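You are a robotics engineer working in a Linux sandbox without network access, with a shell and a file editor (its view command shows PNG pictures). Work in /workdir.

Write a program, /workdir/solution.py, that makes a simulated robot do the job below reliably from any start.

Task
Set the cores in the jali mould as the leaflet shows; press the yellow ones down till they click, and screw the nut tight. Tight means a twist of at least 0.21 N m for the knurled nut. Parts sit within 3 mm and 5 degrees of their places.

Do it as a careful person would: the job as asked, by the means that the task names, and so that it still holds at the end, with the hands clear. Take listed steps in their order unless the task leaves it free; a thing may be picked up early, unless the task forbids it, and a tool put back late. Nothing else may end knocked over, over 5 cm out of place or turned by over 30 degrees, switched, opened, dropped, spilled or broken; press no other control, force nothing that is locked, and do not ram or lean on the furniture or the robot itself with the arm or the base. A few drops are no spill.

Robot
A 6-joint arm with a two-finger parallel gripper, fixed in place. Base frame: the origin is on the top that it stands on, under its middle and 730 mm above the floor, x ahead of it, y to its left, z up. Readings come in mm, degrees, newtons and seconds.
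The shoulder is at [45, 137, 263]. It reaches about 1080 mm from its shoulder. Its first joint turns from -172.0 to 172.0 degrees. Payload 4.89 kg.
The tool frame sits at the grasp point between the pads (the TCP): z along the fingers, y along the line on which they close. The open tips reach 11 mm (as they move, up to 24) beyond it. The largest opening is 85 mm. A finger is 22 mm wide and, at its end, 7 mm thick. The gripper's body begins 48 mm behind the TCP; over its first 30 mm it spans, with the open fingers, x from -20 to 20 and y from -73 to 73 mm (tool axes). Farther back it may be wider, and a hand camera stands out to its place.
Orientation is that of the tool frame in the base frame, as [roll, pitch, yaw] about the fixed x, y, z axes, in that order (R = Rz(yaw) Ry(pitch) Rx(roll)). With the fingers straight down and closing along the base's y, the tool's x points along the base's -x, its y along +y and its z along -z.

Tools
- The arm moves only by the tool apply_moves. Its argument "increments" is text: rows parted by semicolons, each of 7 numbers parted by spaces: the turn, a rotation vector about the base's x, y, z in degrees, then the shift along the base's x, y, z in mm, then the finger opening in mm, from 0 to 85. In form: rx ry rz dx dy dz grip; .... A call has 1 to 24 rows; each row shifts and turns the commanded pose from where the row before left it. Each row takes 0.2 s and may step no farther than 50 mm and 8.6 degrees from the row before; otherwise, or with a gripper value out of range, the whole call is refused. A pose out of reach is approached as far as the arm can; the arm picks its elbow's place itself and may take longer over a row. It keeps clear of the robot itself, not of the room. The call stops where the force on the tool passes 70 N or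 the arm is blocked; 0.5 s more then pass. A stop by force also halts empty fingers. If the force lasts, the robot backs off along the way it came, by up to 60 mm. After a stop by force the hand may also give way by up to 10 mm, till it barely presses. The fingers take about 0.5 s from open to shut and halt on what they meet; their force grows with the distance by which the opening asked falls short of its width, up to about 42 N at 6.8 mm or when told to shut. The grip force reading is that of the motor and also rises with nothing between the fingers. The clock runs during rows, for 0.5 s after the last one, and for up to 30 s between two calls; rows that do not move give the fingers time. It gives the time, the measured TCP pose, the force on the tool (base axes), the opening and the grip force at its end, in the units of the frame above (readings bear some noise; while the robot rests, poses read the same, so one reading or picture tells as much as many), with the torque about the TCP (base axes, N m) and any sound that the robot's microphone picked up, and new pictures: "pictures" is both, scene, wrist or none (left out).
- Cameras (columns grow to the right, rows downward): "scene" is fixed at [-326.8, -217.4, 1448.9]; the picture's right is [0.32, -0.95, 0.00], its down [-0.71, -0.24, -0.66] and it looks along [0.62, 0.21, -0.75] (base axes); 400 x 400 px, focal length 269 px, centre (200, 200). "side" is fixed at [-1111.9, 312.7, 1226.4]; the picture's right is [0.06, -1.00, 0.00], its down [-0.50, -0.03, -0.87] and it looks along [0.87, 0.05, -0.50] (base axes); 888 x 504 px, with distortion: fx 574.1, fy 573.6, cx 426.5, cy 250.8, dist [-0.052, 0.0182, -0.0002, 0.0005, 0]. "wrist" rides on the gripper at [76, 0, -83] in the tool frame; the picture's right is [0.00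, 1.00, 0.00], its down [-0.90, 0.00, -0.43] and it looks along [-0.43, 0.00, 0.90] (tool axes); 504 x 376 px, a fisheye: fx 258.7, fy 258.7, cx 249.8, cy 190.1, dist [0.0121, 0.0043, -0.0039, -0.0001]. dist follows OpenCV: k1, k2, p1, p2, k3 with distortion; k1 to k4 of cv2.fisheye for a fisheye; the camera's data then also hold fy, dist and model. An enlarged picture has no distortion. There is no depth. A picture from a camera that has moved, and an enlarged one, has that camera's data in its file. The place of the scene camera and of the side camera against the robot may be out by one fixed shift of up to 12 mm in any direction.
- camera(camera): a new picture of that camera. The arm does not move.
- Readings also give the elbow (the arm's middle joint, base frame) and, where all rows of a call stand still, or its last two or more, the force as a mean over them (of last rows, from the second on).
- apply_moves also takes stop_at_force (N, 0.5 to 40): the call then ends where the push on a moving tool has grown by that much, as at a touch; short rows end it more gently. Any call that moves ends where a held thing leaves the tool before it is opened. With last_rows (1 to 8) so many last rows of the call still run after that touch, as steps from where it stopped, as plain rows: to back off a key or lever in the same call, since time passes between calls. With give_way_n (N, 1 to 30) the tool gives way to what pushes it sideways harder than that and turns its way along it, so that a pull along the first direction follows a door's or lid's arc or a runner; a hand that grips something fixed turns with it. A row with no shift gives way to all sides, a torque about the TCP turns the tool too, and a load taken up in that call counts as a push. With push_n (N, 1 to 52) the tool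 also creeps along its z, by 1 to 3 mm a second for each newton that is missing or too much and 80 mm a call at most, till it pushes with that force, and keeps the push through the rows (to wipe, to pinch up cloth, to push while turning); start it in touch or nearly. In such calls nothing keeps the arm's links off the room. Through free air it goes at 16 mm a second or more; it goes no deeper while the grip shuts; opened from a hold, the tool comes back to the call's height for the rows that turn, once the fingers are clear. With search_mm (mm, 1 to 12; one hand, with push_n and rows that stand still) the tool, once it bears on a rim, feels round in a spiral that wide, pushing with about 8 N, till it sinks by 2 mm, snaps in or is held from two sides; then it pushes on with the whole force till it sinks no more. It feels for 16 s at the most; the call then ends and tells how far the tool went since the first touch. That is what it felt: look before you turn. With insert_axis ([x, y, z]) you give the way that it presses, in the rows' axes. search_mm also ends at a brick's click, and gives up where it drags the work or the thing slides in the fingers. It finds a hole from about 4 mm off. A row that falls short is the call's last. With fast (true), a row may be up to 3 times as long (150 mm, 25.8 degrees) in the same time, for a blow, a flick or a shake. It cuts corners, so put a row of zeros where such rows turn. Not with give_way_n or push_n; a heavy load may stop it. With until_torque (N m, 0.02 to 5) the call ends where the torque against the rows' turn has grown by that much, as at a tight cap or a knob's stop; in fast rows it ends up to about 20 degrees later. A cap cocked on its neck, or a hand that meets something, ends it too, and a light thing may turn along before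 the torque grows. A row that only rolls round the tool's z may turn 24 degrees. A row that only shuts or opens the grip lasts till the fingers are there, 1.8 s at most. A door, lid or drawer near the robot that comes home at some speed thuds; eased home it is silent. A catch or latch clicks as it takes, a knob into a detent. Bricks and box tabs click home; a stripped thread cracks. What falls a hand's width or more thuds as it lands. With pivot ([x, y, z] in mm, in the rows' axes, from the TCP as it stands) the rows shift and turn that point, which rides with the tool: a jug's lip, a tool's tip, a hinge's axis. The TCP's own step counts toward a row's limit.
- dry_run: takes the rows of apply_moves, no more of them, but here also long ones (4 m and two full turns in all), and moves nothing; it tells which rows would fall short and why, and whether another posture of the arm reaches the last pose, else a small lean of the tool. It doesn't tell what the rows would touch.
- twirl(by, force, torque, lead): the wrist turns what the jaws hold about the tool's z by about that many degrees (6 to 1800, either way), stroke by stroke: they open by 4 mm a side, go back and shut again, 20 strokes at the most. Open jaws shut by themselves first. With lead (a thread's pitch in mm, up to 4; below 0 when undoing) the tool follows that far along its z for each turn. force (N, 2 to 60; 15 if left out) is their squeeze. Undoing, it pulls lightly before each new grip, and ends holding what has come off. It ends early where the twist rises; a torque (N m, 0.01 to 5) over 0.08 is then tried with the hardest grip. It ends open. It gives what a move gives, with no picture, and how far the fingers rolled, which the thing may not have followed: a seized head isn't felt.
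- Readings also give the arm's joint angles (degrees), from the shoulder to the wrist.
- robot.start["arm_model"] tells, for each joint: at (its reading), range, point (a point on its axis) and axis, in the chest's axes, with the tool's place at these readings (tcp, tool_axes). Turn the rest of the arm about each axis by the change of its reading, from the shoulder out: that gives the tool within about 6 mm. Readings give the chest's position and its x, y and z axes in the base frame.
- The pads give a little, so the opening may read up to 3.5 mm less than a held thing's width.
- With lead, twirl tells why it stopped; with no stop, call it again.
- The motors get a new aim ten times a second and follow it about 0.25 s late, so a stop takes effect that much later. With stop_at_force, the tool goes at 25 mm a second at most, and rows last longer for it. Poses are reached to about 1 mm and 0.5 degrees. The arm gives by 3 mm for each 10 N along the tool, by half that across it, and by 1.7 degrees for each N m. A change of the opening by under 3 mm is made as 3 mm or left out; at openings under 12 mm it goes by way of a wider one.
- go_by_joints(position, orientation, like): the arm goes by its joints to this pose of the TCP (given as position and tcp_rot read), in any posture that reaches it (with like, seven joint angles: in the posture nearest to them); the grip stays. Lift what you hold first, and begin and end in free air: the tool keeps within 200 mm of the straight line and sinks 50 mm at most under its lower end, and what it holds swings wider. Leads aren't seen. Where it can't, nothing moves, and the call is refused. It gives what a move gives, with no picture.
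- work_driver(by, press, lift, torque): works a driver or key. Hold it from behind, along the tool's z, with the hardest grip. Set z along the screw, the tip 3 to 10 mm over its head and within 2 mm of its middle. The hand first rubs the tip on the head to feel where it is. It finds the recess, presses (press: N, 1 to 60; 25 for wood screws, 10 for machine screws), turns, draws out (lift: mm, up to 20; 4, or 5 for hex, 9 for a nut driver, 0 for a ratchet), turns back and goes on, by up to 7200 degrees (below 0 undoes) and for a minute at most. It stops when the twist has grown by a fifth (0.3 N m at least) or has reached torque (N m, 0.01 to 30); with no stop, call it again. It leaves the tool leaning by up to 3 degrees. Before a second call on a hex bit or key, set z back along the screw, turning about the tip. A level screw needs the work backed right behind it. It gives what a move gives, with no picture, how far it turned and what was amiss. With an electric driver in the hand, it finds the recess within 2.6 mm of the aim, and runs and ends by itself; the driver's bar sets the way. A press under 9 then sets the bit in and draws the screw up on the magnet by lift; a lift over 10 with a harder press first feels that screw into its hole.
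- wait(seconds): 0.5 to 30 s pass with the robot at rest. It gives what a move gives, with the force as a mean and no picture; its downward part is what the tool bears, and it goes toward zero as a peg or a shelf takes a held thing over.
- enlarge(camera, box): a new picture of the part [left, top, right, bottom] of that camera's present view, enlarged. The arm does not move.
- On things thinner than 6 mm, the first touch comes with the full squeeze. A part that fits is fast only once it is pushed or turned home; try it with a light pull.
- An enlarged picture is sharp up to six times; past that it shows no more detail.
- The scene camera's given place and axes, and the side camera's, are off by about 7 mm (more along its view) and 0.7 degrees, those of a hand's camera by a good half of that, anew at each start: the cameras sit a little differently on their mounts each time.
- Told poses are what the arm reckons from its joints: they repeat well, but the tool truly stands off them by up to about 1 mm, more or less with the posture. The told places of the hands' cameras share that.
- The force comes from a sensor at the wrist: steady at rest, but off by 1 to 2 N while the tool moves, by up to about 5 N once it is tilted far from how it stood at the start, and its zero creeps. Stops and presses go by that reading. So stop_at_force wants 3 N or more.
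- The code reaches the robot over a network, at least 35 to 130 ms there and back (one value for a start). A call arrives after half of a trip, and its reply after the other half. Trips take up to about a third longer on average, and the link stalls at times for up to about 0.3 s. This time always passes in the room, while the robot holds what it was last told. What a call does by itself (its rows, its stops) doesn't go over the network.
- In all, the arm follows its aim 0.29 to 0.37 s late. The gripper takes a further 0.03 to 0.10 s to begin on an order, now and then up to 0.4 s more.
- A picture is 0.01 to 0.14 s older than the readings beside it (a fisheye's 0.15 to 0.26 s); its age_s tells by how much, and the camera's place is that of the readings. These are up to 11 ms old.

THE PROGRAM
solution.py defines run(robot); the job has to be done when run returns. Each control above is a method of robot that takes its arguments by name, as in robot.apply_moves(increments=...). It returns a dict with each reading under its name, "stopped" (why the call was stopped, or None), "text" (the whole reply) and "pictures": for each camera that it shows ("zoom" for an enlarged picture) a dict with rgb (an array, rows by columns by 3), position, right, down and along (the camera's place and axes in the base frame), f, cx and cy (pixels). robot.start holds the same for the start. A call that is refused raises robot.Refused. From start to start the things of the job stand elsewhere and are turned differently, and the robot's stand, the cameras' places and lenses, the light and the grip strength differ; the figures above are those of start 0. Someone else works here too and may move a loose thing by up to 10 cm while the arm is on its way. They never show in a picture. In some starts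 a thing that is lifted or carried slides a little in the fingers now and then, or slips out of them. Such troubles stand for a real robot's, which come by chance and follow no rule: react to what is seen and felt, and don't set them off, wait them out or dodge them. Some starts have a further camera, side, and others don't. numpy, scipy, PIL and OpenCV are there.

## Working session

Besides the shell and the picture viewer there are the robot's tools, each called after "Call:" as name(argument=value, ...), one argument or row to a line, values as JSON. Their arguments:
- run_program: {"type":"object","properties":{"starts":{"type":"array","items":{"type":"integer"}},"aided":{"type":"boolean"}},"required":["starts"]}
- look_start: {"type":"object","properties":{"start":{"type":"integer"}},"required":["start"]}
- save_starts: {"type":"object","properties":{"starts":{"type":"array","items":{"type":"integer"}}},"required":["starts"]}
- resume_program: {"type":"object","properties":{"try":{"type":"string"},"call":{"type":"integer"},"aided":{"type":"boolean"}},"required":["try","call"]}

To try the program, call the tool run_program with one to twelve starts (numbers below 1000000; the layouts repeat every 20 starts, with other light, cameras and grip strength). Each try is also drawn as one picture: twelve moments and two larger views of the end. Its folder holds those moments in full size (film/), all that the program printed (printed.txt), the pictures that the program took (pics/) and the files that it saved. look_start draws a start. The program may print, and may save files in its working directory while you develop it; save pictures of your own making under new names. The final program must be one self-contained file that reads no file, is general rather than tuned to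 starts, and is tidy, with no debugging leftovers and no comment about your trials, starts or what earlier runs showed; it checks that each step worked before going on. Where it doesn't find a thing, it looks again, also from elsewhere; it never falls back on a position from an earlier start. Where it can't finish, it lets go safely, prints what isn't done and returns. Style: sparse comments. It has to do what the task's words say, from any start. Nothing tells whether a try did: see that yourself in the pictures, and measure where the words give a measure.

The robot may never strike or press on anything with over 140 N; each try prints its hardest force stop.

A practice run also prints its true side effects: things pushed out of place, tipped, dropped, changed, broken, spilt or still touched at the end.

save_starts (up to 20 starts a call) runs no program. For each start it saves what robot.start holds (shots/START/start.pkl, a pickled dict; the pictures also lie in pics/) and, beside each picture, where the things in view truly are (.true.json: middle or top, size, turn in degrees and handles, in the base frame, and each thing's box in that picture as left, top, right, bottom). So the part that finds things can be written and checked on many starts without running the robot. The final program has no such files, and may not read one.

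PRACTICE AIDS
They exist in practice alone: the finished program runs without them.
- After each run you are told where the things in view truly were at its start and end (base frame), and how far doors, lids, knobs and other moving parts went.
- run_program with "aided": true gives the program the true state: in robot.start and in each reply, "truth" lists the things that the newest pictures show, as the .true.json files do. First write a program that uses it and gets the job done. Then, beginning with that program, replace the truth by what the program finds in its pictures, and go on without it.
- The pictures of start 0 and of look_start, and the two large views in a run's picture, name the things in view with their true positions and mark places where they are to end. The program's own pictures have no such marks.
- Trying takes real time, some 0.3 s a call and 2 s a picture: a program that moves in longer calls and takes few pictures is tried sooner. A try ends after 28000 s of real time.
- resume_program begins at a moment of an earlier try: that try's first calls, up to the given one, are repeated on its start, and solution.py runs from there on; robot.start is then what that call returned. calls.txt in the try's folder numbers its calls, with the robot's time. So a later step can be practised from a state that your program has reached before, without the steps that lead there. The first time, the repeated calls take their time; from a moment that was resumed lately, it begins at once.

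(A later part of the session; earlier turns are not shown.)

```bash
cd /workdir; python3 -c "
import cv2, numpy as np
ims=[cv2.imread(f'shots/{s}/pics/000_scene.png') for s in range(20)]
print([i.shape for i in ims])
ims=[cv2.resize(i,(400,400)) for i in ims]
cv2.imwrite('m1.png',np.vstack([np.hstack(ims[r*4:r*4+4]) for r in range(3)]))
cv2.imwrite('m2.png',np.vstack([np.hstack(ims[12+r*4:12+r*4+4]) for r in range(2)]))
"
```

```text
[(400, 400, 3), (400, 400, 3), (400, 400, 3), (400, 400, 3), (400, 400, 3), (400, 400, 3), (400, 400, 3), (400, 400, 3), (400, 400, 3), (400, 400, 3), (400, 400, 3), (400, 400, 3), (400, 400, 3), (400, 400, 3), (400, 400, 3), (400, 400, 3), (400, 400, 3), (400, 400, 3), (400, 400, 3), (400, 400, 3)]
```

View /workdir/m1.png

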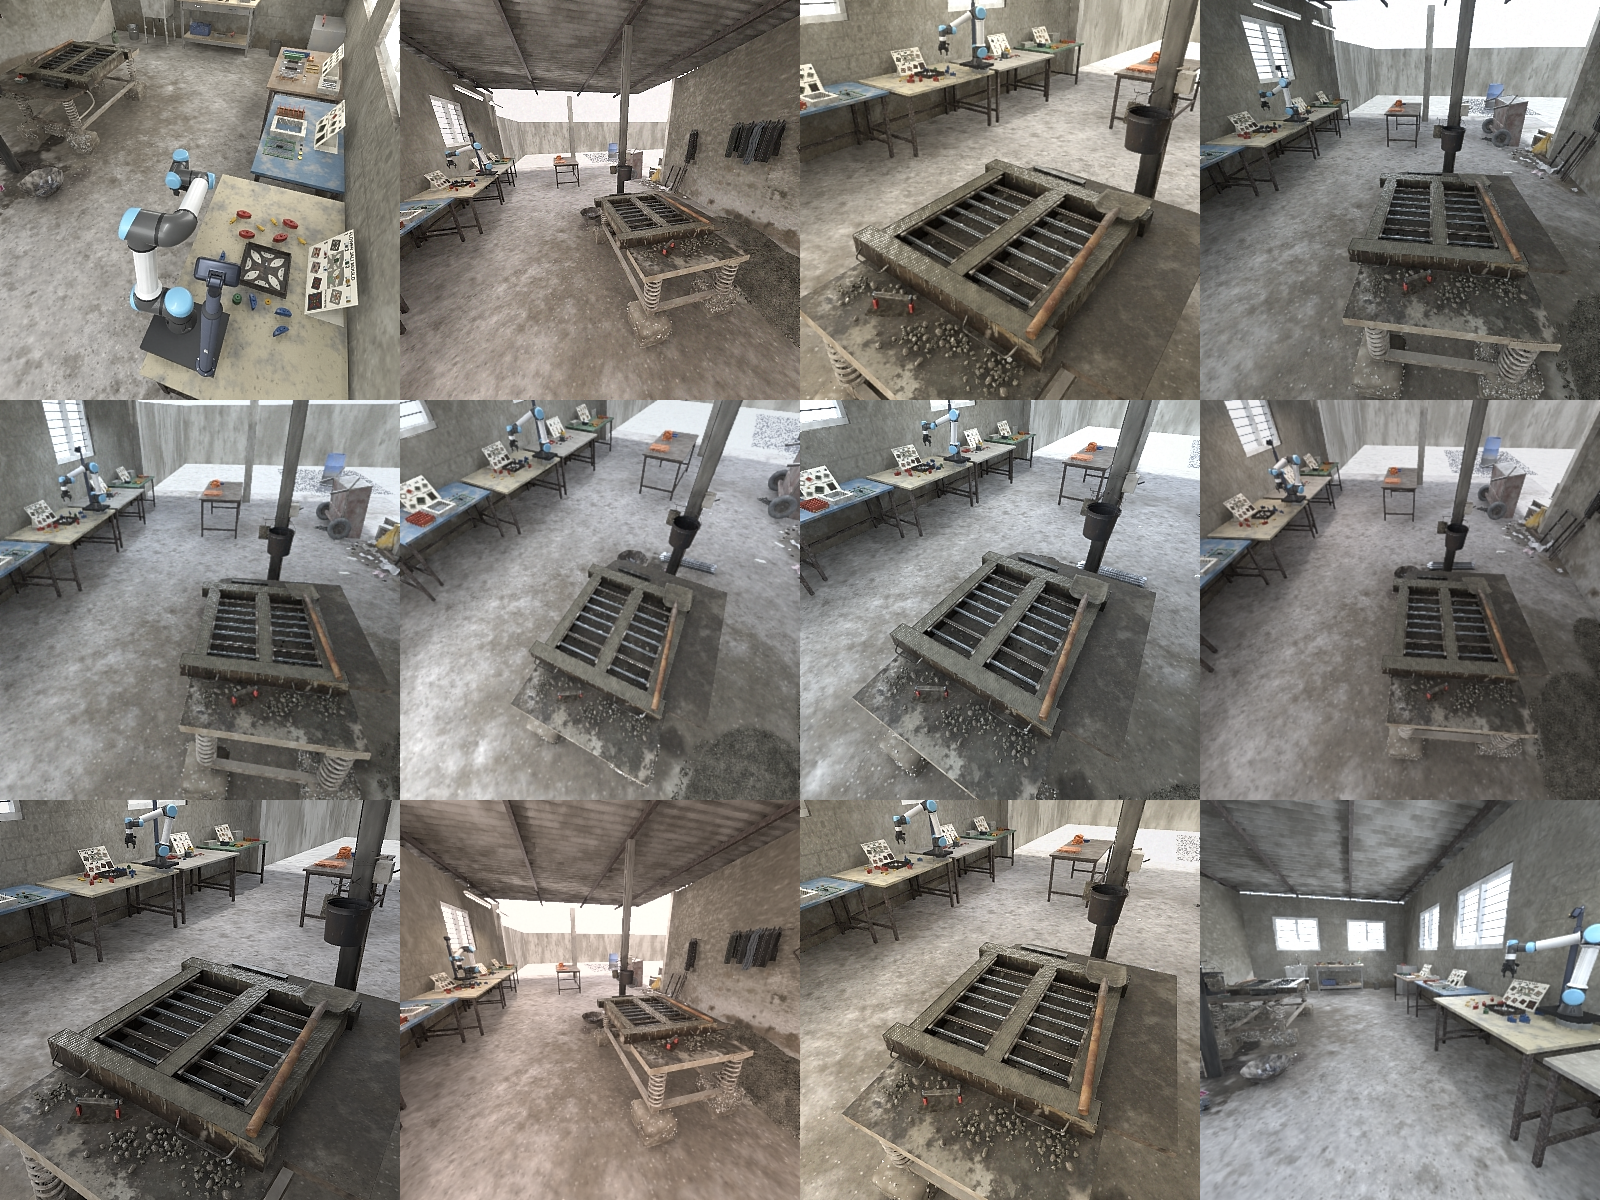

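```bash
cd /workdir; python3 -c "
import cv2, numpy as np
ims=[cv2.imread(f'shots/{s}/pics/000_wrist.png') for s in range(20)]
cv2.imwrite('m3.png',np.vstack([np.hstack(ims[r*4:r*4+4]) for r in range(3)]))
cv2.imwrite('m4.png',np.vstack([np.hstack(ims[12+r*4:12+r*4+4]) for r in range(2)]))
"
```

```text
(no output)
```

View /workdir/m3.png

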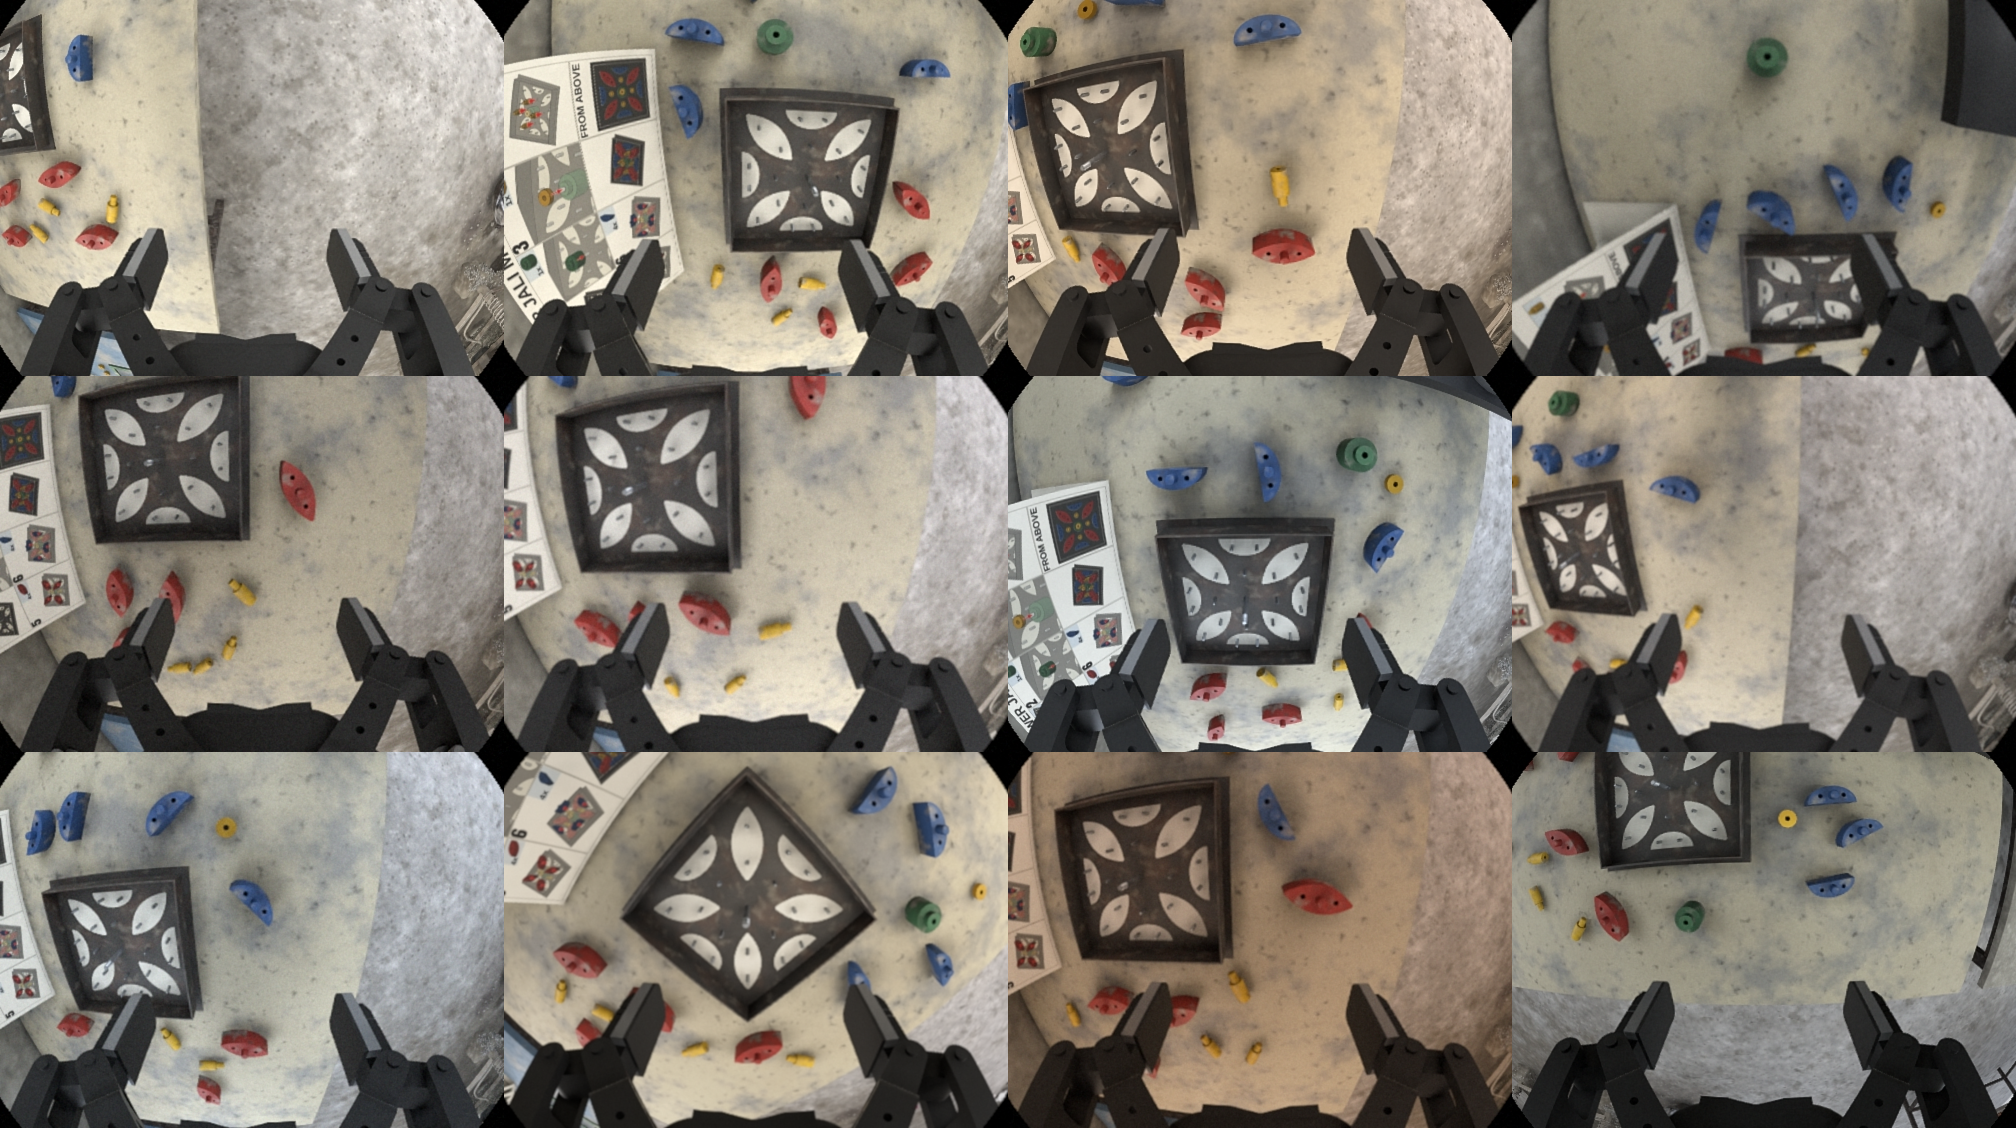

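Call:
look_start(
  start=9,
)

```text
t: 0.0
position: [462.5, -265.2, 276.2]
tcp_rot: [180.0, 0.0, -180.0]
wrist_force: [0.0, 0.0, 0.0]
torque: [0.0, 0.0, 0.0]
grip_width: 85.3
finger_force: 0.0
joint angles: [-49.5, 1.2, 0.0, 114.4, 115.7, 90.0, -49.5]
elbow: [71.1, -3.1, 687.9]
chest position: [-0.0, 0.1, 262.9]
chest axes: [[1.0, 0.0, 0.0], [0.0, 1.0, 0.0], [0.0, 0.0, 1.0]]
pictures: runs/002_start9/pics/000_scene.png, runs/002_start9/pics/000_wrist.png, runs/002_start9/pics/000_side.png
```

```bash
cd /workdir; cat > solution.py <<'EOF'
import numpy as np, cv2
from scipy.spatial.transform import Rotation as Rot

def Rof(rpy): return Rot.from_euler('xyz', rpy, degrees=True).as_matrix()

def run(robot):
    st = {'p': np.array(robot.start['position']), 'R': Rof(robot.start['tcp_rot'])}
    def go(p, R, grip=85):
        p = np.array(p, float)
        rv = Rot.from_matrix(R @ st['R'].T).as_rotvec(degrees=True)
        d = p - st['p']
        n = int(max(1, np.ceil(np.linalg.norm(d)/45), np.ceil(np.linalg.norm(rv)/8)))
        row = ' '.join('%.4f' % v for v in [*(rv/n), *(d/n), grip])
        while n > 0:
            k = min(n, 24); n -= k
            r = robot.apply_moves(increments=';'.join([row]*k))
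        st['p'], st['R'] = p, R
        print(r['text'])
        return r
    def look(cam, target, rollz):
        a = np.array(target, float) - cam; a /= np.linalg.norm(a)
        right = np.array(rollz, float); right -= a*(a@right); right /= np.linalg.norm(right)
        down = np.cross(a, right)
        C = np.array([right, down, a]).T
        Ct = np.array([[0,1,0],[-0.9025,0,-0.4308],[-0.4308,0,0.9025]]).T
        R = C @ Ct.T
        return go(np.array(cam) - R @ np.array([76,0,-84]), R)
    # start 1: leaflet at 554,-671,133
    look(np.array([554,-400,400.]), [554,-671,133], [1,0,0])
    r = robot.camera(camera='wrist')
    print(r['text'], {k:v for k,v in r['pictures']['wrist'].items() if k!='rgb'})
    for box in ([100,60,400,310],[120,70,250,190],[250,70,380,190],[120,170,250,290],[250,170,380,290]):
        r = robot.enlarge(camera='wrist', box=box)
        z = r['pictures']['zoom']
        print(r['text'], {k:(v if k!='rgb' else v.shape) for k,v in z.items()})
EOF
```

```text
(no output)
```

View /workdir/runs/002_start9/pics/000_wrist.png

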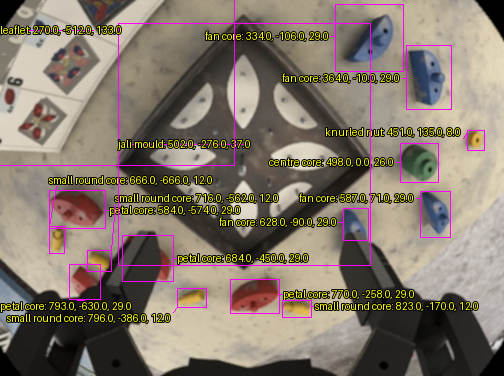

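Call:
run_program(
  starts=[1],
  aided=true,
)

```text
start 1: the program ran to its end; ended at 4 s after 7 calls; force stops 0; side effects: none; picture: runs/003_start1/film.png
truly, at the start (base frame, mm): petal core middle [589.0, -133.0, 29.0], turned 54.0 degrees; petal core middle [765.0, -70.0, 29.0], turned -53.0 degrees; petal core middle [769.0, -393.0, 29.0], turned 175.0 degrees; petal core middle [934.0, -243.0, 29.0], turned 21.0 degrees; fan core middle [351.0, -157.0, 29.0], turned 100.0 degrees; fan core middle [324.0, -508.0, 29.0], turned 76.0 degrees; fan core middle [240.0, -437.0, 29.0], turned 25.0 degrees; fan core middle [437.0, -522.0, 29.0], turned 17.0 degrees; centre core middle [337.0, -401.0, 26.0], turned -71.0 degrees; small round core middle [904.0, -358.0, 12.0], turned 142.0 degrees; small round core middle [794.0, -301.0, 12.0], turned 76.0 degrees; small round core middle [777.0, -218.0, 12.0], turned -115.0 degrees; small round core middle [774.0, -503.0, 12.0], turned -15.0 degrees; knurled nut middle [203.0, -276.0, 8.0], turned 110.0 degrees; jali mould middle [550.0, -340.0, 37.0], turned 180.0 degrees; leaflet middle [554.0, -671.0, 133.0], turned -179.0 degrees
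truly, at the end (base frame, mm): petal core middle [589.0, -133.0, 29.0], turned 54.0 degrees; petal core middle [765.0, -70.0, 29.0], turned -53.0 degrees; petal core middle [769.0, -393.0, 29.0], turned 175.0 degrees; petal core middle [934.0, -243.0, 29.0], turned 21.0 degrees; fan core middle [351.0, -157.0, 29.0], turned 100.0 degrees; fan core middle [324.0, -508.0, 29.0], turned 76.0 degrees; fan core middle [240.0, -437.0, 29.0], turned 25.0 degrees; fan core middle [437.0, -522.0, 29.0], turned 17.0 degrees; centre core middle [337.0, -401.0, 26.0], turned -71.0 degrees; small round core middle [904.0, -358.0, 12.0], turned 142.0 degrees; small round core middle [794.0, -301.0, 12.0], turned 76.0 degrees; small round core middle [777.0, -218.0, 12.0], turned -115.0 degrees; small round core middle [774.0, -503.0, 12.0], turned -15.0 degrees; knurled nut middle [203.0, -276.0, 8.0], turned 110.0 degrees; leaflet middle [554.0, -671.0, 133.0], turned -179.0 degrees; jali mould middle [550.0, -340.0, 37.0], turned 180.0 degrees
t: 3.2
position: [553.6, -500.2, 346.1]
tcp_rot: [-179.8, 19.8, 90.0]
wrist_force: [-1.4, 0.9, 0.1]
torque: [-0.11, -0.19, 0.1]
grip_width: 85.2
finger_force: 0.1
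joint angles: [-52.2, 22.3, 0.0, 84.0, 122.0, 102.1, 36.2]
elbow: [164.0, -123.0, 656.0]
joints allow a turn about the tool's z of: [130.0, -210.0]
chest position: [0.0, -0.0, 262.8]
chest axes: [[1.0, 0.0, 0.0], [0.0, 1.0, 0.0], [0.0, 0.0, 1.0]]
taken {'position': array([ 553.7, -400.1,  399.8]), 'right': array([ 1.0e+00,  2.0e-04, -3.9e-03]), 'down': array([ 0.0029, -0.7028,  0.7114]), 'along': array([-0.0026, -0.7114, -0.7028]), 'f': 258.7, 'cx': 249.8, 'cy': 190.1, 'fy': 258.7, 'dist': array([ 0.0121,  0.0043, -0.0039, -0.0001]), 'model': 'fisheye', 'age_s': 0.242}
1.35 times; it has an f, cx and cy of its own {'position': array([ 553.6, -400.1,  399.7]), 'right': array([ 1.e+00,  7.e-04, -4.e-03]), 'down': array([ 0.0033, -0.7027,  0.7115]), 'along': array([-0.0023, -0.7115, -0.7027]), 'f': 350.0, 'cx': 251.4, 'cy': 261.9, 'age_s': 0.226, 'rgb': (504, 504, 3)}
3.28 times; it has an f, cx and cy of its own {'position': array([ 553.6, -400.1,  399.8]), 'right': array([ 1.e+00,  9.e-04, -4.e-03]), 'down': array([ 0.0035, -0.7026,  0.7116]), 'along': array([-0.0022, -0.7116, -0.7026]), 'f': 848.9, 'cx': 503.0, 'cy': 484.8, 'age_s': 0.224, 'rgb': (504, 504, 3)}
3.28 times; it has an f, cx and cy of its own {'position': array([ 553.5, -400.2,  399.8]), 'right': array([ 1.    ,  0.0011, -0.004 ]), 'down': array([ 0.0036, -0.7025,  0.7116]), 'along': array([-0.002 , -0.7117, -0.7025]), 'f': 848.9, 'cx': -1.0, 'cy': 484.8, 'age_s': 0.238, 'rgb': (504, 504, 3)}
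3.37 times; it has an f, cx and cy of its own {'position': array([ 553.5, -400.2,  399.8]), 'right': array([ 1.    ,  0.0011, -0.0039]), 'down': array([ 0.0036, -0.7025,  0.7117]), 'along': array([-0.002 , -0.7117, -0.7025]), 'f': 871.5, 'cx': 502.9, 'cy': 95.2, 'age_s': 0.245, 'rgb': (504, 504, 3)}
3.37 times; it has an f, cx and cy of its own {'position': array([ 553.5, -400.2,  399.8]), 'right': array([ 1.    ,  0.0012, -0.0039]), 'down': array([ 0.0037, -0.7025,  0.7117]), 'along': array([-0.0019, -0.7117, -0.7025]), 'f': 870.7, 'cx': -1.1, 'cy': 95.1, 'age_s': 0.249, 'rgb': (504, 504, 3)}
```

```bash
cd /workdir; ls runs/003_start1 runs/003_start1/pics; cat runs/003_start1/calls.txt; python3 -c "
import cv2, numpy as np, glob
fs=sorted(glob.glob('runs/003_start1/pics/*zoom.png'))
ims=[cv2.imread(f) for f in fs]
w=cv2.imread(sorted(glob.glob('runs/003_start1/pics/*wrist.png'))[-1]); w=cv2.copyMakeBorder(w,0,504-376,0,0,0)
cv2.imwrite('m.png',np.vstack([np.hstack([w,ims[1],ims[2]]),np.hstack([ims[0],ims[3],ims[4]])]))
"
```

```text
runs/003_start1:
calls.txt
film
film.png
pics
printed.txt
solution.py

runs/003_start1/pics:
000_scene.json
000_scene.png
000_side.json
000_side.png
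000_wrist.json
000_wrist.png
002_wrist.json
002_wrist.png
003_zoom.json
003_zoom.png
004_zoom.json
004_zoom.png
005_zoom.json
005_zoom.png
006_zoom.json
006_zoom.png
007_zoom.json
007_zoom.png
1 3.2 s apply_moves
2 3.4 s camera
3 3.5 s enlarge
4 3.6 s enlarge
5 3.8 s enlarge
6 4.0 s enlarge
7 4.1 s enlarge
```

View /workdir/m.png

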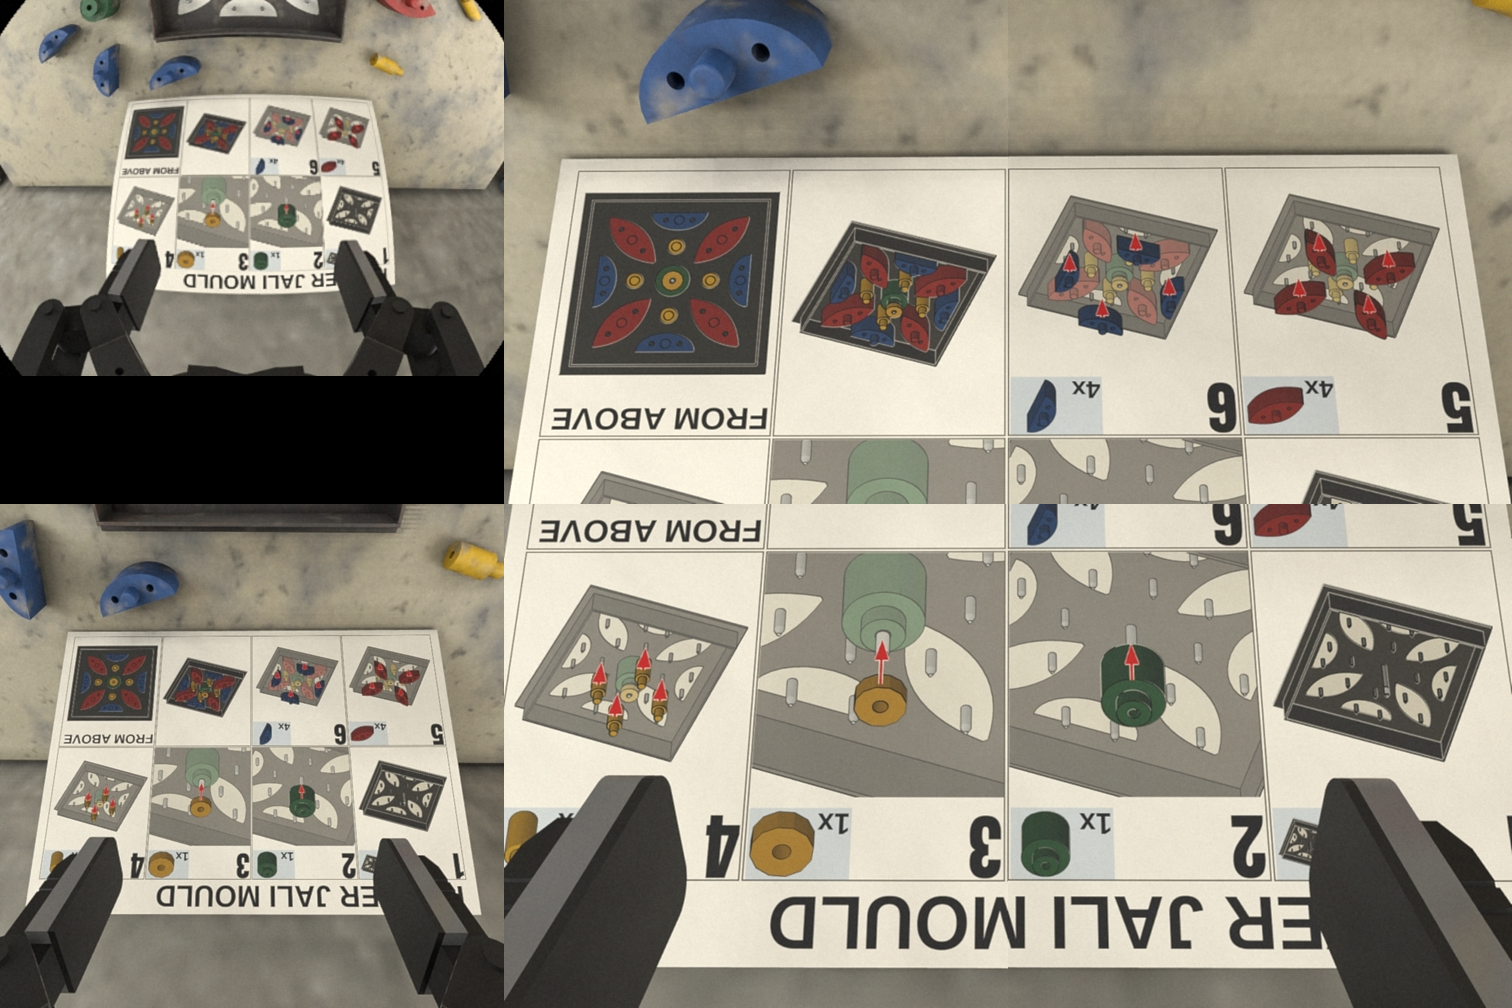

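```bash
cd /workdir; cat > solution.py <<'EOF'
import numpy as np, cv2, pickle
from scipy.spatial.transform import Rotation as Rot

def Rof(rpy): return Rot.from_euler('xyz', rpy, degrees=True).as_matrix()

def run(robot):
    st = {'p': np.array(robot.start['position']), 'R': Rof(robot.start['tcp_rot'])}
    log = []
    def go(p, R, grip=85):
        p = np.array(p, float)
        rv = Rot.from_matrix(R @ st['R'].T).as_rotvec(degrees=True)
        d = p - st['p']
        n = int(max(1, np.ceil(np.linalg.norm(d)/45), np.ceil(np.linalg.norm(rv)/8)))
        row = ' '.join('%.4f' % v for v in [*(rv/n), *(d/n), grip])
        while n > 0:
            k = min(n, 24); n -= k
            r = robot.apply_moves(increments=';'.join([row]*k))
        st['p'], st['R'] = p, R
        r = robot.wait(seconds=1.0)
        print(np.round(p,1), r['position'], r['tcp_rot'], r['joint angles'], r['stopped'])
        return r
    def tool(yaw, tilt=0):
        return Rot.from_euler('z', yaw, degrees=True).as_matrix() @ Rot.from_euler('y', -tilt, degrees=True).as_matrix() @ np.diag([-1.,1,-1])
    def aim(target, dist, yaw, tilt, size, tag, extra=()):
        R = tool(yaw, tilt)
        ax = np.array([-0.15, 0, 1.]); ax /= np.linalg.norm(ax)
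        cam = np.array(target) - R @ ax * dist
        r0 = go(cam - R @ np.array([76,0,-84]), R)
        r = robot.camera(camera='wrist'); w = r['pictures']['wrist']
        log.append((tag, r0, w))
        for tg, sz in [(target, size), *extra]:
            d = np.array(tg) - w['position']; v = np.array([d@w['right'], d@w['down'], d@w['along']])
            th = np.arctan2(np.hypot(v[0], v[1]), v[2]); uv = v[:2]/np.hypot(v[0], v[1])*th*w['f'] + [w['cx'], w['cy']]
            h = sz/2/np.linalg.norm(d)*w['f']
            box = [int(max(0,uv[0]-h)), int(max(0,uv[1]-h)), int(min(504,uv[0]+h)), int(min(376,uv[1]+h))]
            r = robot.enlarge(camera='wrist', box=box)
            log.append((tag, r0, r['pictures']['zoom']))
            print(tag, box, r['text'])
    M = np.array([550,-340,10.])
    q = [(M+[dx,dy,0],150) for dx in (-55,55) for dy in (-55,55)]
    aim(M, 330, 0, -8, 320, 'm0', q)
    aim(M, 330, -90, -8, 320, 'm1', q)
    aim(M, 280, 0, 35, 320, 'm2', q+[(M+[0,0,40],80)])
    aim(M, 280, -60, 40, 320, 'm3', q+[(M+[0,0,40],80)])
    for name, p, sz, yaw in [('petal',[589,-133,40],120,54),('fan',[351,-157,40],100,100),('green',[337,-401,30],80,0),('yel',[777,-218,12],80,-115+180),('nut',[203,-276,8],50,-30)]:
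        aim(p, 220, yaw-90, -8, sz, name+'0')
        aim(p, 240, -20, 40, sz, name+'1')
        aim(p, 240, -70, 40, sz, name+'2')
    pickle.dump(log, open('log.pkl','wb'))
EOF
```

```text
(no output)
```

Call:
run_program(
  starts=[1],
)

```text
start 1: the program ran to its end; ended at 85 s after 94 calls; force stops 0; side effects: none; picture: runs/004_start1/film.png
truly, at the start (base frame, mm): petal core middle [589.0, -133.0, 29.0], turned 54.0 degrees; petal core middle [765.0, -70.0, 29.0], turned -53.0 degrees; petal core middle [769.0, -393.0, 29.0], turned 175.0 degrees; petal core middle [934.0, -243.0, 29.0], turned 21.0 degrees; fan core middle [351.0, -157.0, 29.0], turned 100.0 degrees; fan core middle [324.0, -508.0, 29.0], turned 76.0 degrees; fan core middle [240.0, -437.0, 29.0], turned 25.0 degrees; fan core middle [437.0, -522.0, 29.0], turned 17.0 degrees; centre core middle [337.0, -401.0, 26.0], turned -71.0 degrees; small round core middle [904.0, -358.0, 12.0], turned 142.0 degrees; small round core middle [794.0, -301.0, 12.0], turned 76.0 degrees; small round core middle [777.0, -218.0, 12.0], turned -115.0 degrees; small round core middle [774.0, -503.0, 12.0], turned -15.0 degrees; knurled nut middle [203.0, -276.0, 8.0], turned 110.0 degrees; jali mould middle [550.0, -340.0, 37.0], turned 180.0 degrees; leaflet middle [554.0, -671.0, 133.0], turned -179.0 degrees
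truly, at the end (base frame, mm): petal core middle [589.0, -133.0, 29.0], turned 54.0 degrees; petal core middle [765.0, -70.0, 29.0], turned -53.0 degrees; petal core middle [769.0, -393.0, 29.0], turned 175.0 degrees; petal core middle [934.0, -243.0, 29.0], turned 21.0 degrees; fan core middle [351.0, -157.0, 29.0], turned 100.0 degrees; fan core middle [324.0, -508.0, 29.0], turned 76.0 degrees; fan core middle [240.0, -437.0, 29.0], turned 25.0 degrees; fan core middle [437.0, -522.0, 29.0], turned 17.0 degrees; centre core middle [337.0, -401.0, 26.0], turned -71.0 degrees; small round core middle [794.0, -301.0, 12.0], turned 76.0 degrees; small round core middle [777.0, -218.0, 12.0], turned -115.0 degrees; small round core middle [774.0, -503.0, 12.0], turned -15.0 degrees; knurled nut middle [203.0, -276.0, 8.0], turned 110.0 degrees; jali mould middle [550.0, -340.0, 37.0], turned 180.0 degrees
 has an f, cx and cy of its own
[565.9 -69.5 183.4] [567.1, -67.7, 183.4] [-180.0, 40.0, 110.1] [-7.1, 19.0, 0.0, 128.8, 168.8, 124.8, 56.1] None
petal2 [183, 49, 312, 178] 3.40 times; it has an f, cx and cy of its own
[ 411.6 -146.3  166.2] [412.9, -145.3, 166.9] [-179.9, -7.9, -170.0] [-38.9, 0.8, 0.0, 133.2, 128.9, 96.0, -48.6] None
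fan0 [191, 54, 308, 170] 3.81 times; it has an f, cx and cy of its own
[ 287.5 -133.9  183.4] [342.5, -138.1, 176.8] [-176.5, 18.9, 174.2] [-63.8, -28.0, 0.0, 158.8, 144.0, 76.0, -55.8] None
fan1 [181, 66, 297, 182] 3.89 times; it has an f, cx and cy of its own
[327.9 -93.5 183.4] [344.1, -136.3, 176.8] [-176.5, 18.9, 172.3] [-62.7, -27.7, 0.0, 158.9, 145.2, 76.7, -52.8] None
fan2 [179, 65, 295, 182] 3.85 times; it has an f, cx and cy of its own
[ 337.  -462.5  156.2] [353.0, -505.1, 149.3] [141.8, -6.1, 147.5] [-81.6, 36.8, 0.0, 85.5, 88.5, 70.1, -53.1] None
green0 [188, 52, 276, 141] 4.77 times; it has an f, cx and cy of its own
[ 273.5 -377.9  173.4] [289.6, -420.5, 167.1] [-176.4, 19.0, -137.4] [-86.6, 11.7, 0.0, 121.4, 123.6, 73.0, -130.0] None
green1 [199, 117, 283, 201] 5.79 times; it has an f, cx and cy of its own
[ 313.9 -337.5  173.4] [329.9, -380.2, 167.1] [-176.7, 19.1, 172.5] [-80.8, 5.2, 0.0, 136.1, 150.4, 72.8, -71.4] None
green2 [190, 76, 283, 169] 4.90 times; it has an f, cx and cy of its own
[ 832.8 -244.   138.2] [791.4, -296.1, 136.2] [147.4, -4.8, -152.7] [-35.2, 80.1, 0.0, 1.9, 50.6, 79.3, -64.1] None
yel0 [208, 151, 289, 232] 6.12 times; it has an f, cx and cy of its own
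[ 713.5 -194.9  155.4] [672.0, -247.5, 153.9] [-173.1, 23.5, -140.9] [-41.9, 28.9, 0.0, 106.8, 146.8, 68.1, -77.4] None
yel1 [193, 144, 266, 217] 6.74 times; it has an f, cx and cy of its own
[ 753.9 -154.5  155.4] [712.2, -206.9, 154.1] [-173.1, 23.5, 169.2] [-29.1, 31.1, 0.0, 107.4, 162.9, 89.4, -16.8] None
yel2 [230, 118, 312, 199] 5.91 times; it has an f, cx and cy of its own
[ 172.2 -329.3  134.2] [131.6, -381.3, 132.8] [147.2, -4.8, 112.2] [-112.9, 11.5, 0.0, 128.0, 112.1, 70.6, -48.4] None
nut0 [244, 66, 295, 117] 7.27 times; it has an f, cx and cy of its own
[ 139.5 -252.9  151.4] [125.1, -365.4, 136.2] [149.7, 6.7, 132.2] [-113.7, 8.5, 0.0, 130.4, 112.9, 72.6, -71.7] None
nut1 [264, 98, 313, 148] 7.27 times; it has an f, cx and cy of its own
[ 179.9 -212.5  151.4] [125.1, -365.4, 136.2] [149.7, 6.7, 132.2] [-113.7, 8.5, 0.0, 130.4, 112.9, 72.6, -71.7] None
nut2 [264, 98, 313, 148] 7.27 times; it has an f, cx and cy of its own
```

```bash
cd /workdir; cat runs/004_start1/printed.txt | head -50; ls runs/004_start1; cat > mont.py <<'EOF'
import cv2, numpy as np
def mont(ims, cols, out, size=504, labels=None):
    o=[]
    for k,i in enumerate(ims):
        if i.ndim==2: i=np.dstack([i]*3)
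        h,w=i.shape[:2]; s=size/max(h,w)
        i=cv2.resize(i,None,fx=s,fy=s,interpolation=cv2.INTER_AREA if s<1 else cv2.INTER_CUBIC) if s!=1 else i.copy()
        c=np.zeros((size,size,3),np.uint8); c[:i.shape[0],:i.shape[1]]=i[:size,:size]
        if labels: cv2.putText(c,str(labels[k]),(4,16),0,0.5,(255,0,255),1,cv2.LINE_AA)
        o.append(c)
    while len(o)%cols: o.append(np.zeros_like(o[0]))
    cv2.imwrite(out,np.vstack([np.hstack(o[r:r+cols]) for r in range(0,len(o),cols)])[:,:,::-1])
EOF
python3 -c "
import pickle
from mont import mont
L=pickle.load(open('runs/004_start1/log.pkl','rb'))
print([(i,l[0]) for i,l in enumerate(L)])
mont([l[2]['rgb'] for l in L[:6]],3,'m.png',600)
mont([l[2]['rgb'] for l in L[12:19]]+[l[2]['rgb'] for l in L[20:26]],4,'m2.png',504)
mont([l[2]['rgb'] for l in L[27::2]],5,'m3.png',400)
"
```

```text
[ 610.5 -340.   246.2] [610.5, -340.0, 246.7] [-179.9, -8.0, 179.9] [-41.6, 27.7, 0.0, 83.6, 105.3, 95.3, -41.2] None
m0 [126, 0, 375, 239] 1.50 times; it has an f, cx and cy of its own
m0 [150, 15, 264, 129] 3.21 times; it has an f, cx and cy of its own
m0 [237, 15, 351, 129] 3.20 times; it has an f, cx and cy of its own
m0 [152, 100, 265, 213] 4.11 times; it has an f, cx and cy of its own
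m0 [236, 100, 349, 213] 4.10 times; it has an f, cx and cy of its own
[ 550.  -400.5  246.2] [550.6, -400.4, 246.4] [-179.8, -7.9, 89.9] [-53.2, 25.1, 0.0, 87.5, 106.1, 85.4, 36.6] None
m1 [124, 0, 374, 238] 1.49 times; it has an f, cx and cy of its own
m1 [150, 98, 264, 212] 4.05 times; it has an f, cx and cy of its own
m1 [149, 14, 263, 128] 3.19 times; it has an f, cx and cy of its own
m1 [235, 98, 349, 212] 4.05 times; it has an f, cx and cy of its own
m1 [236, 14, 350, 128] 3.20 times; it has an f, cx and cy of its own
[ 467.6 -340.   187.8] [469.2, -338.7, 188.2] [-179.9, 35.1, -180.0] [-69.4, 11.5, 0.0, 132.6, 158.1, 57.4, -65.3] None
m2 [102, 0, 397, 260] 1.21 times; it has an f, cx and cy of its own
m2 [113, 0, 267, 149] 2.28 times; it has an f, cx and cy of its own
m2 [231, 0, 386, 149] 2.28 times; it has an f, cx and cy of its own
m2 [146, 85, 265, 204] 3.81 times; it has an f, cx and cy of its own
m2 [234, 85, 353, 205] 3.78 times; it has an f, cx and cy of its own
m2 [208, 99, 290, 181] 5.82 times; it has an f, cx and cy of its own
[ 501.2 -255.5  179.9] [502.4, -254.5, 179.8] [180.0, 40.1, 119.8] [-38.5, 18.3, 0.0, 139.6, 196.0, 103.8, 16.9] None
m3 [101, 0, 396, 261] 1.21 times; it has an f, cx and cy of its own
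m3 [120, 63, 247, 189] 3.31 times; it has an f, cx and cy of its own
m3 [141, 0, 309, 141] 2.33 times; it has an f, cx and cy of its own
m3 [207, 94, 321, 208] 4.14 times; it has an f, cx and cy of its own
m3 [251, 32, 392, 173] 2.70 times; it has an f, cx and cy of its own
m3 [208, 103, 289, 184] 5.92 times; it has an f, cx and cy of its own
[ 638.8 -169.2  166.2] [640.4, -168.9, 166.3] [179.9, -7.9, 143.9] [-29.4, 27.7, 0.0, 96.4, 116.2, 89.0, 6.6] None
petal0 [178, 42, 319, 182] 3.10 times; it has an f, cx and cy of its own
[ 525.5 -109.9  183.4] [527.0, -108.6, 183.2] [179.9, 40.0, 159.9] [-34.1, 12.9, 0.0, 148.6, 200.7, 81.0, -10.8] None
petal1 [184, 48, 314, 177] 3.40 times; it has an f, cx and cy of its own
[565.9 -69.5 183.4] [567.1, -67.7, 183.4] [-180.0, 40.0, 110.1] [-7.1, 19.0, 0.0, 128.8, 168.8, 124.8, 56.1] None
petal2 [183, 49, 312, 178] 3.40 times; it has an f, cx and cy of its own
[ 411.6 -146.3  166.2] [412.9, -145.3, 166.9] [-179.9, -7.9, -170.0] [-38.9, 0.8, 0.0, 133.2, 128.9, 96.0, -48.6] None
fan0 [191, 54, 308, 170] 3.81 times; it has an f, cx and cy of its own
[ 287.5 -133.9  183.4] [342.5, -138.1, 176.8] [-176.5, 18.9, 174.2] [-63.8, -28.0, 0.0, 158.8, 144.0, 76.0, -55.8] None
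fan1 [181, 66, 297, 182] 3.89 times; it has an f, cx and cy of its own
[327.9 -93.5 183.4] [344.1, -136.3, 176.8] [-176.5, 18.9, 172.3] [-62.7, -27.7, 0.0, 158.9, 145.2, 76.7, -52.8] None
fan2 [179, 65, 295, 182] 3.85 times; it has an f, cx and cy of its own
[ 337.  -462.5  156.2] [353.0, -505.1, 149.3] [141.8, -6.1, 147.5] [-81.6, 36.8, 0.0, 85.5, 88.5, 70.1, -53.1] None
green0 [188, 52, 276, 141] 4.77 times; it has an f, cx and cy of its own
[ 273.5 -377.9  173.4] [289.6, -420.5, 167.1] [-176.4, 19.0, -137.4] [-86.6, 11.7, 0.0, 121.4, 123.6, 73.0, -130.0] None
green1 [199, 117, 283, 201] 5.79 times; it has an f, cx and cy of its own
[ 313.9 -337.5  173.4] [329.9, -380.2, 167.1] [-176.7, 19.1, 172.5] [-80.8, 5.2, 0.0, 136.1, 150.4, 72.8, -71.4] None
green2 [190, 76, 283, 169] 4.90 times; it has an f, cx and cy of its own
[ 832.8 -244.   138.2] [791.4, -296.1, 136.2] [147.4, -4.8, -152.7] [-35.2, 80.1, 0.0, 1.9, 50.6, 79.3, -64.1] None
yel0 [208, 151, 289, 232] 6.12 times; it has an f, cx and cy of its own
[ 713.5 -194.9  155.4] [672.0, -247.5, 153.9] [-173.1, 23.5, -140.9] [-41.9, 28.9, 0.0, 106.8, 146.8, 68.1, -77.4] None
yel1 [193, 144, 266, 217] 6.74 times; it has an f, cx and cy of its own
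[ 753.9 -154.5  155.4] [712.2, -206.9, 154.1] [-173.1, 23.5, 169.2] [-29.1, 31.1, 0.0, 107.4, 162.9, 89.4, -16.8] None
yel2 [230, 118, 312, 199] 5.91 times; it has an f, cx and cy of its own
calls.txt
film
film.png
log.pkl
pics
printed.txt
solution.py
[(0, 'm0'), (1, 'm0'), (2, 'm0'), (3, 'm0'), (4, 'm0'), (5, 'm0'), (6, 'm1'), (7, 'm1'), (8, 'm1'), (9, 'm1'), (10, 'm1'), (11, 'm1'), (12, 'm2'), (13, 'm2'), (14, 'm2'), (15, 'm2'), (16, 'm2'), (17, 'm2'), (18, 'm2'), (19, 'm3'), (20, 'm3'), (21, 'm3'), (22, 'm3'), (23, 'm3'), (24, 'm3'), (25, 'm3'), (26, 'petal0'), (27, 'petal0'), (28, 'petal1'), (29, 'petal1'), (30, 'petal2'), (31, 'petal2'), (32, 'fan0'), (33, 'fan0'), (34, 'fan1'), (35, 'fan1'), (36, 'fan2'), (37, 'fan2'), (38, 'green0'), (39, 'green0'), (40, 'green1'), (41, 'green1'), (42, 'green2'), (43, 'green2'), (44, 'yel0'), (45, 'yel0'), (46, 'yel1'), (47, 'yel1'), (48, 'yel2'), (49, 'yel2'), (50, 'nut0'), (51, 'nut0'), (52, 'nut1'), (53, 'nut1'), (54, 'nut2'), (55, 'nut2')]
```

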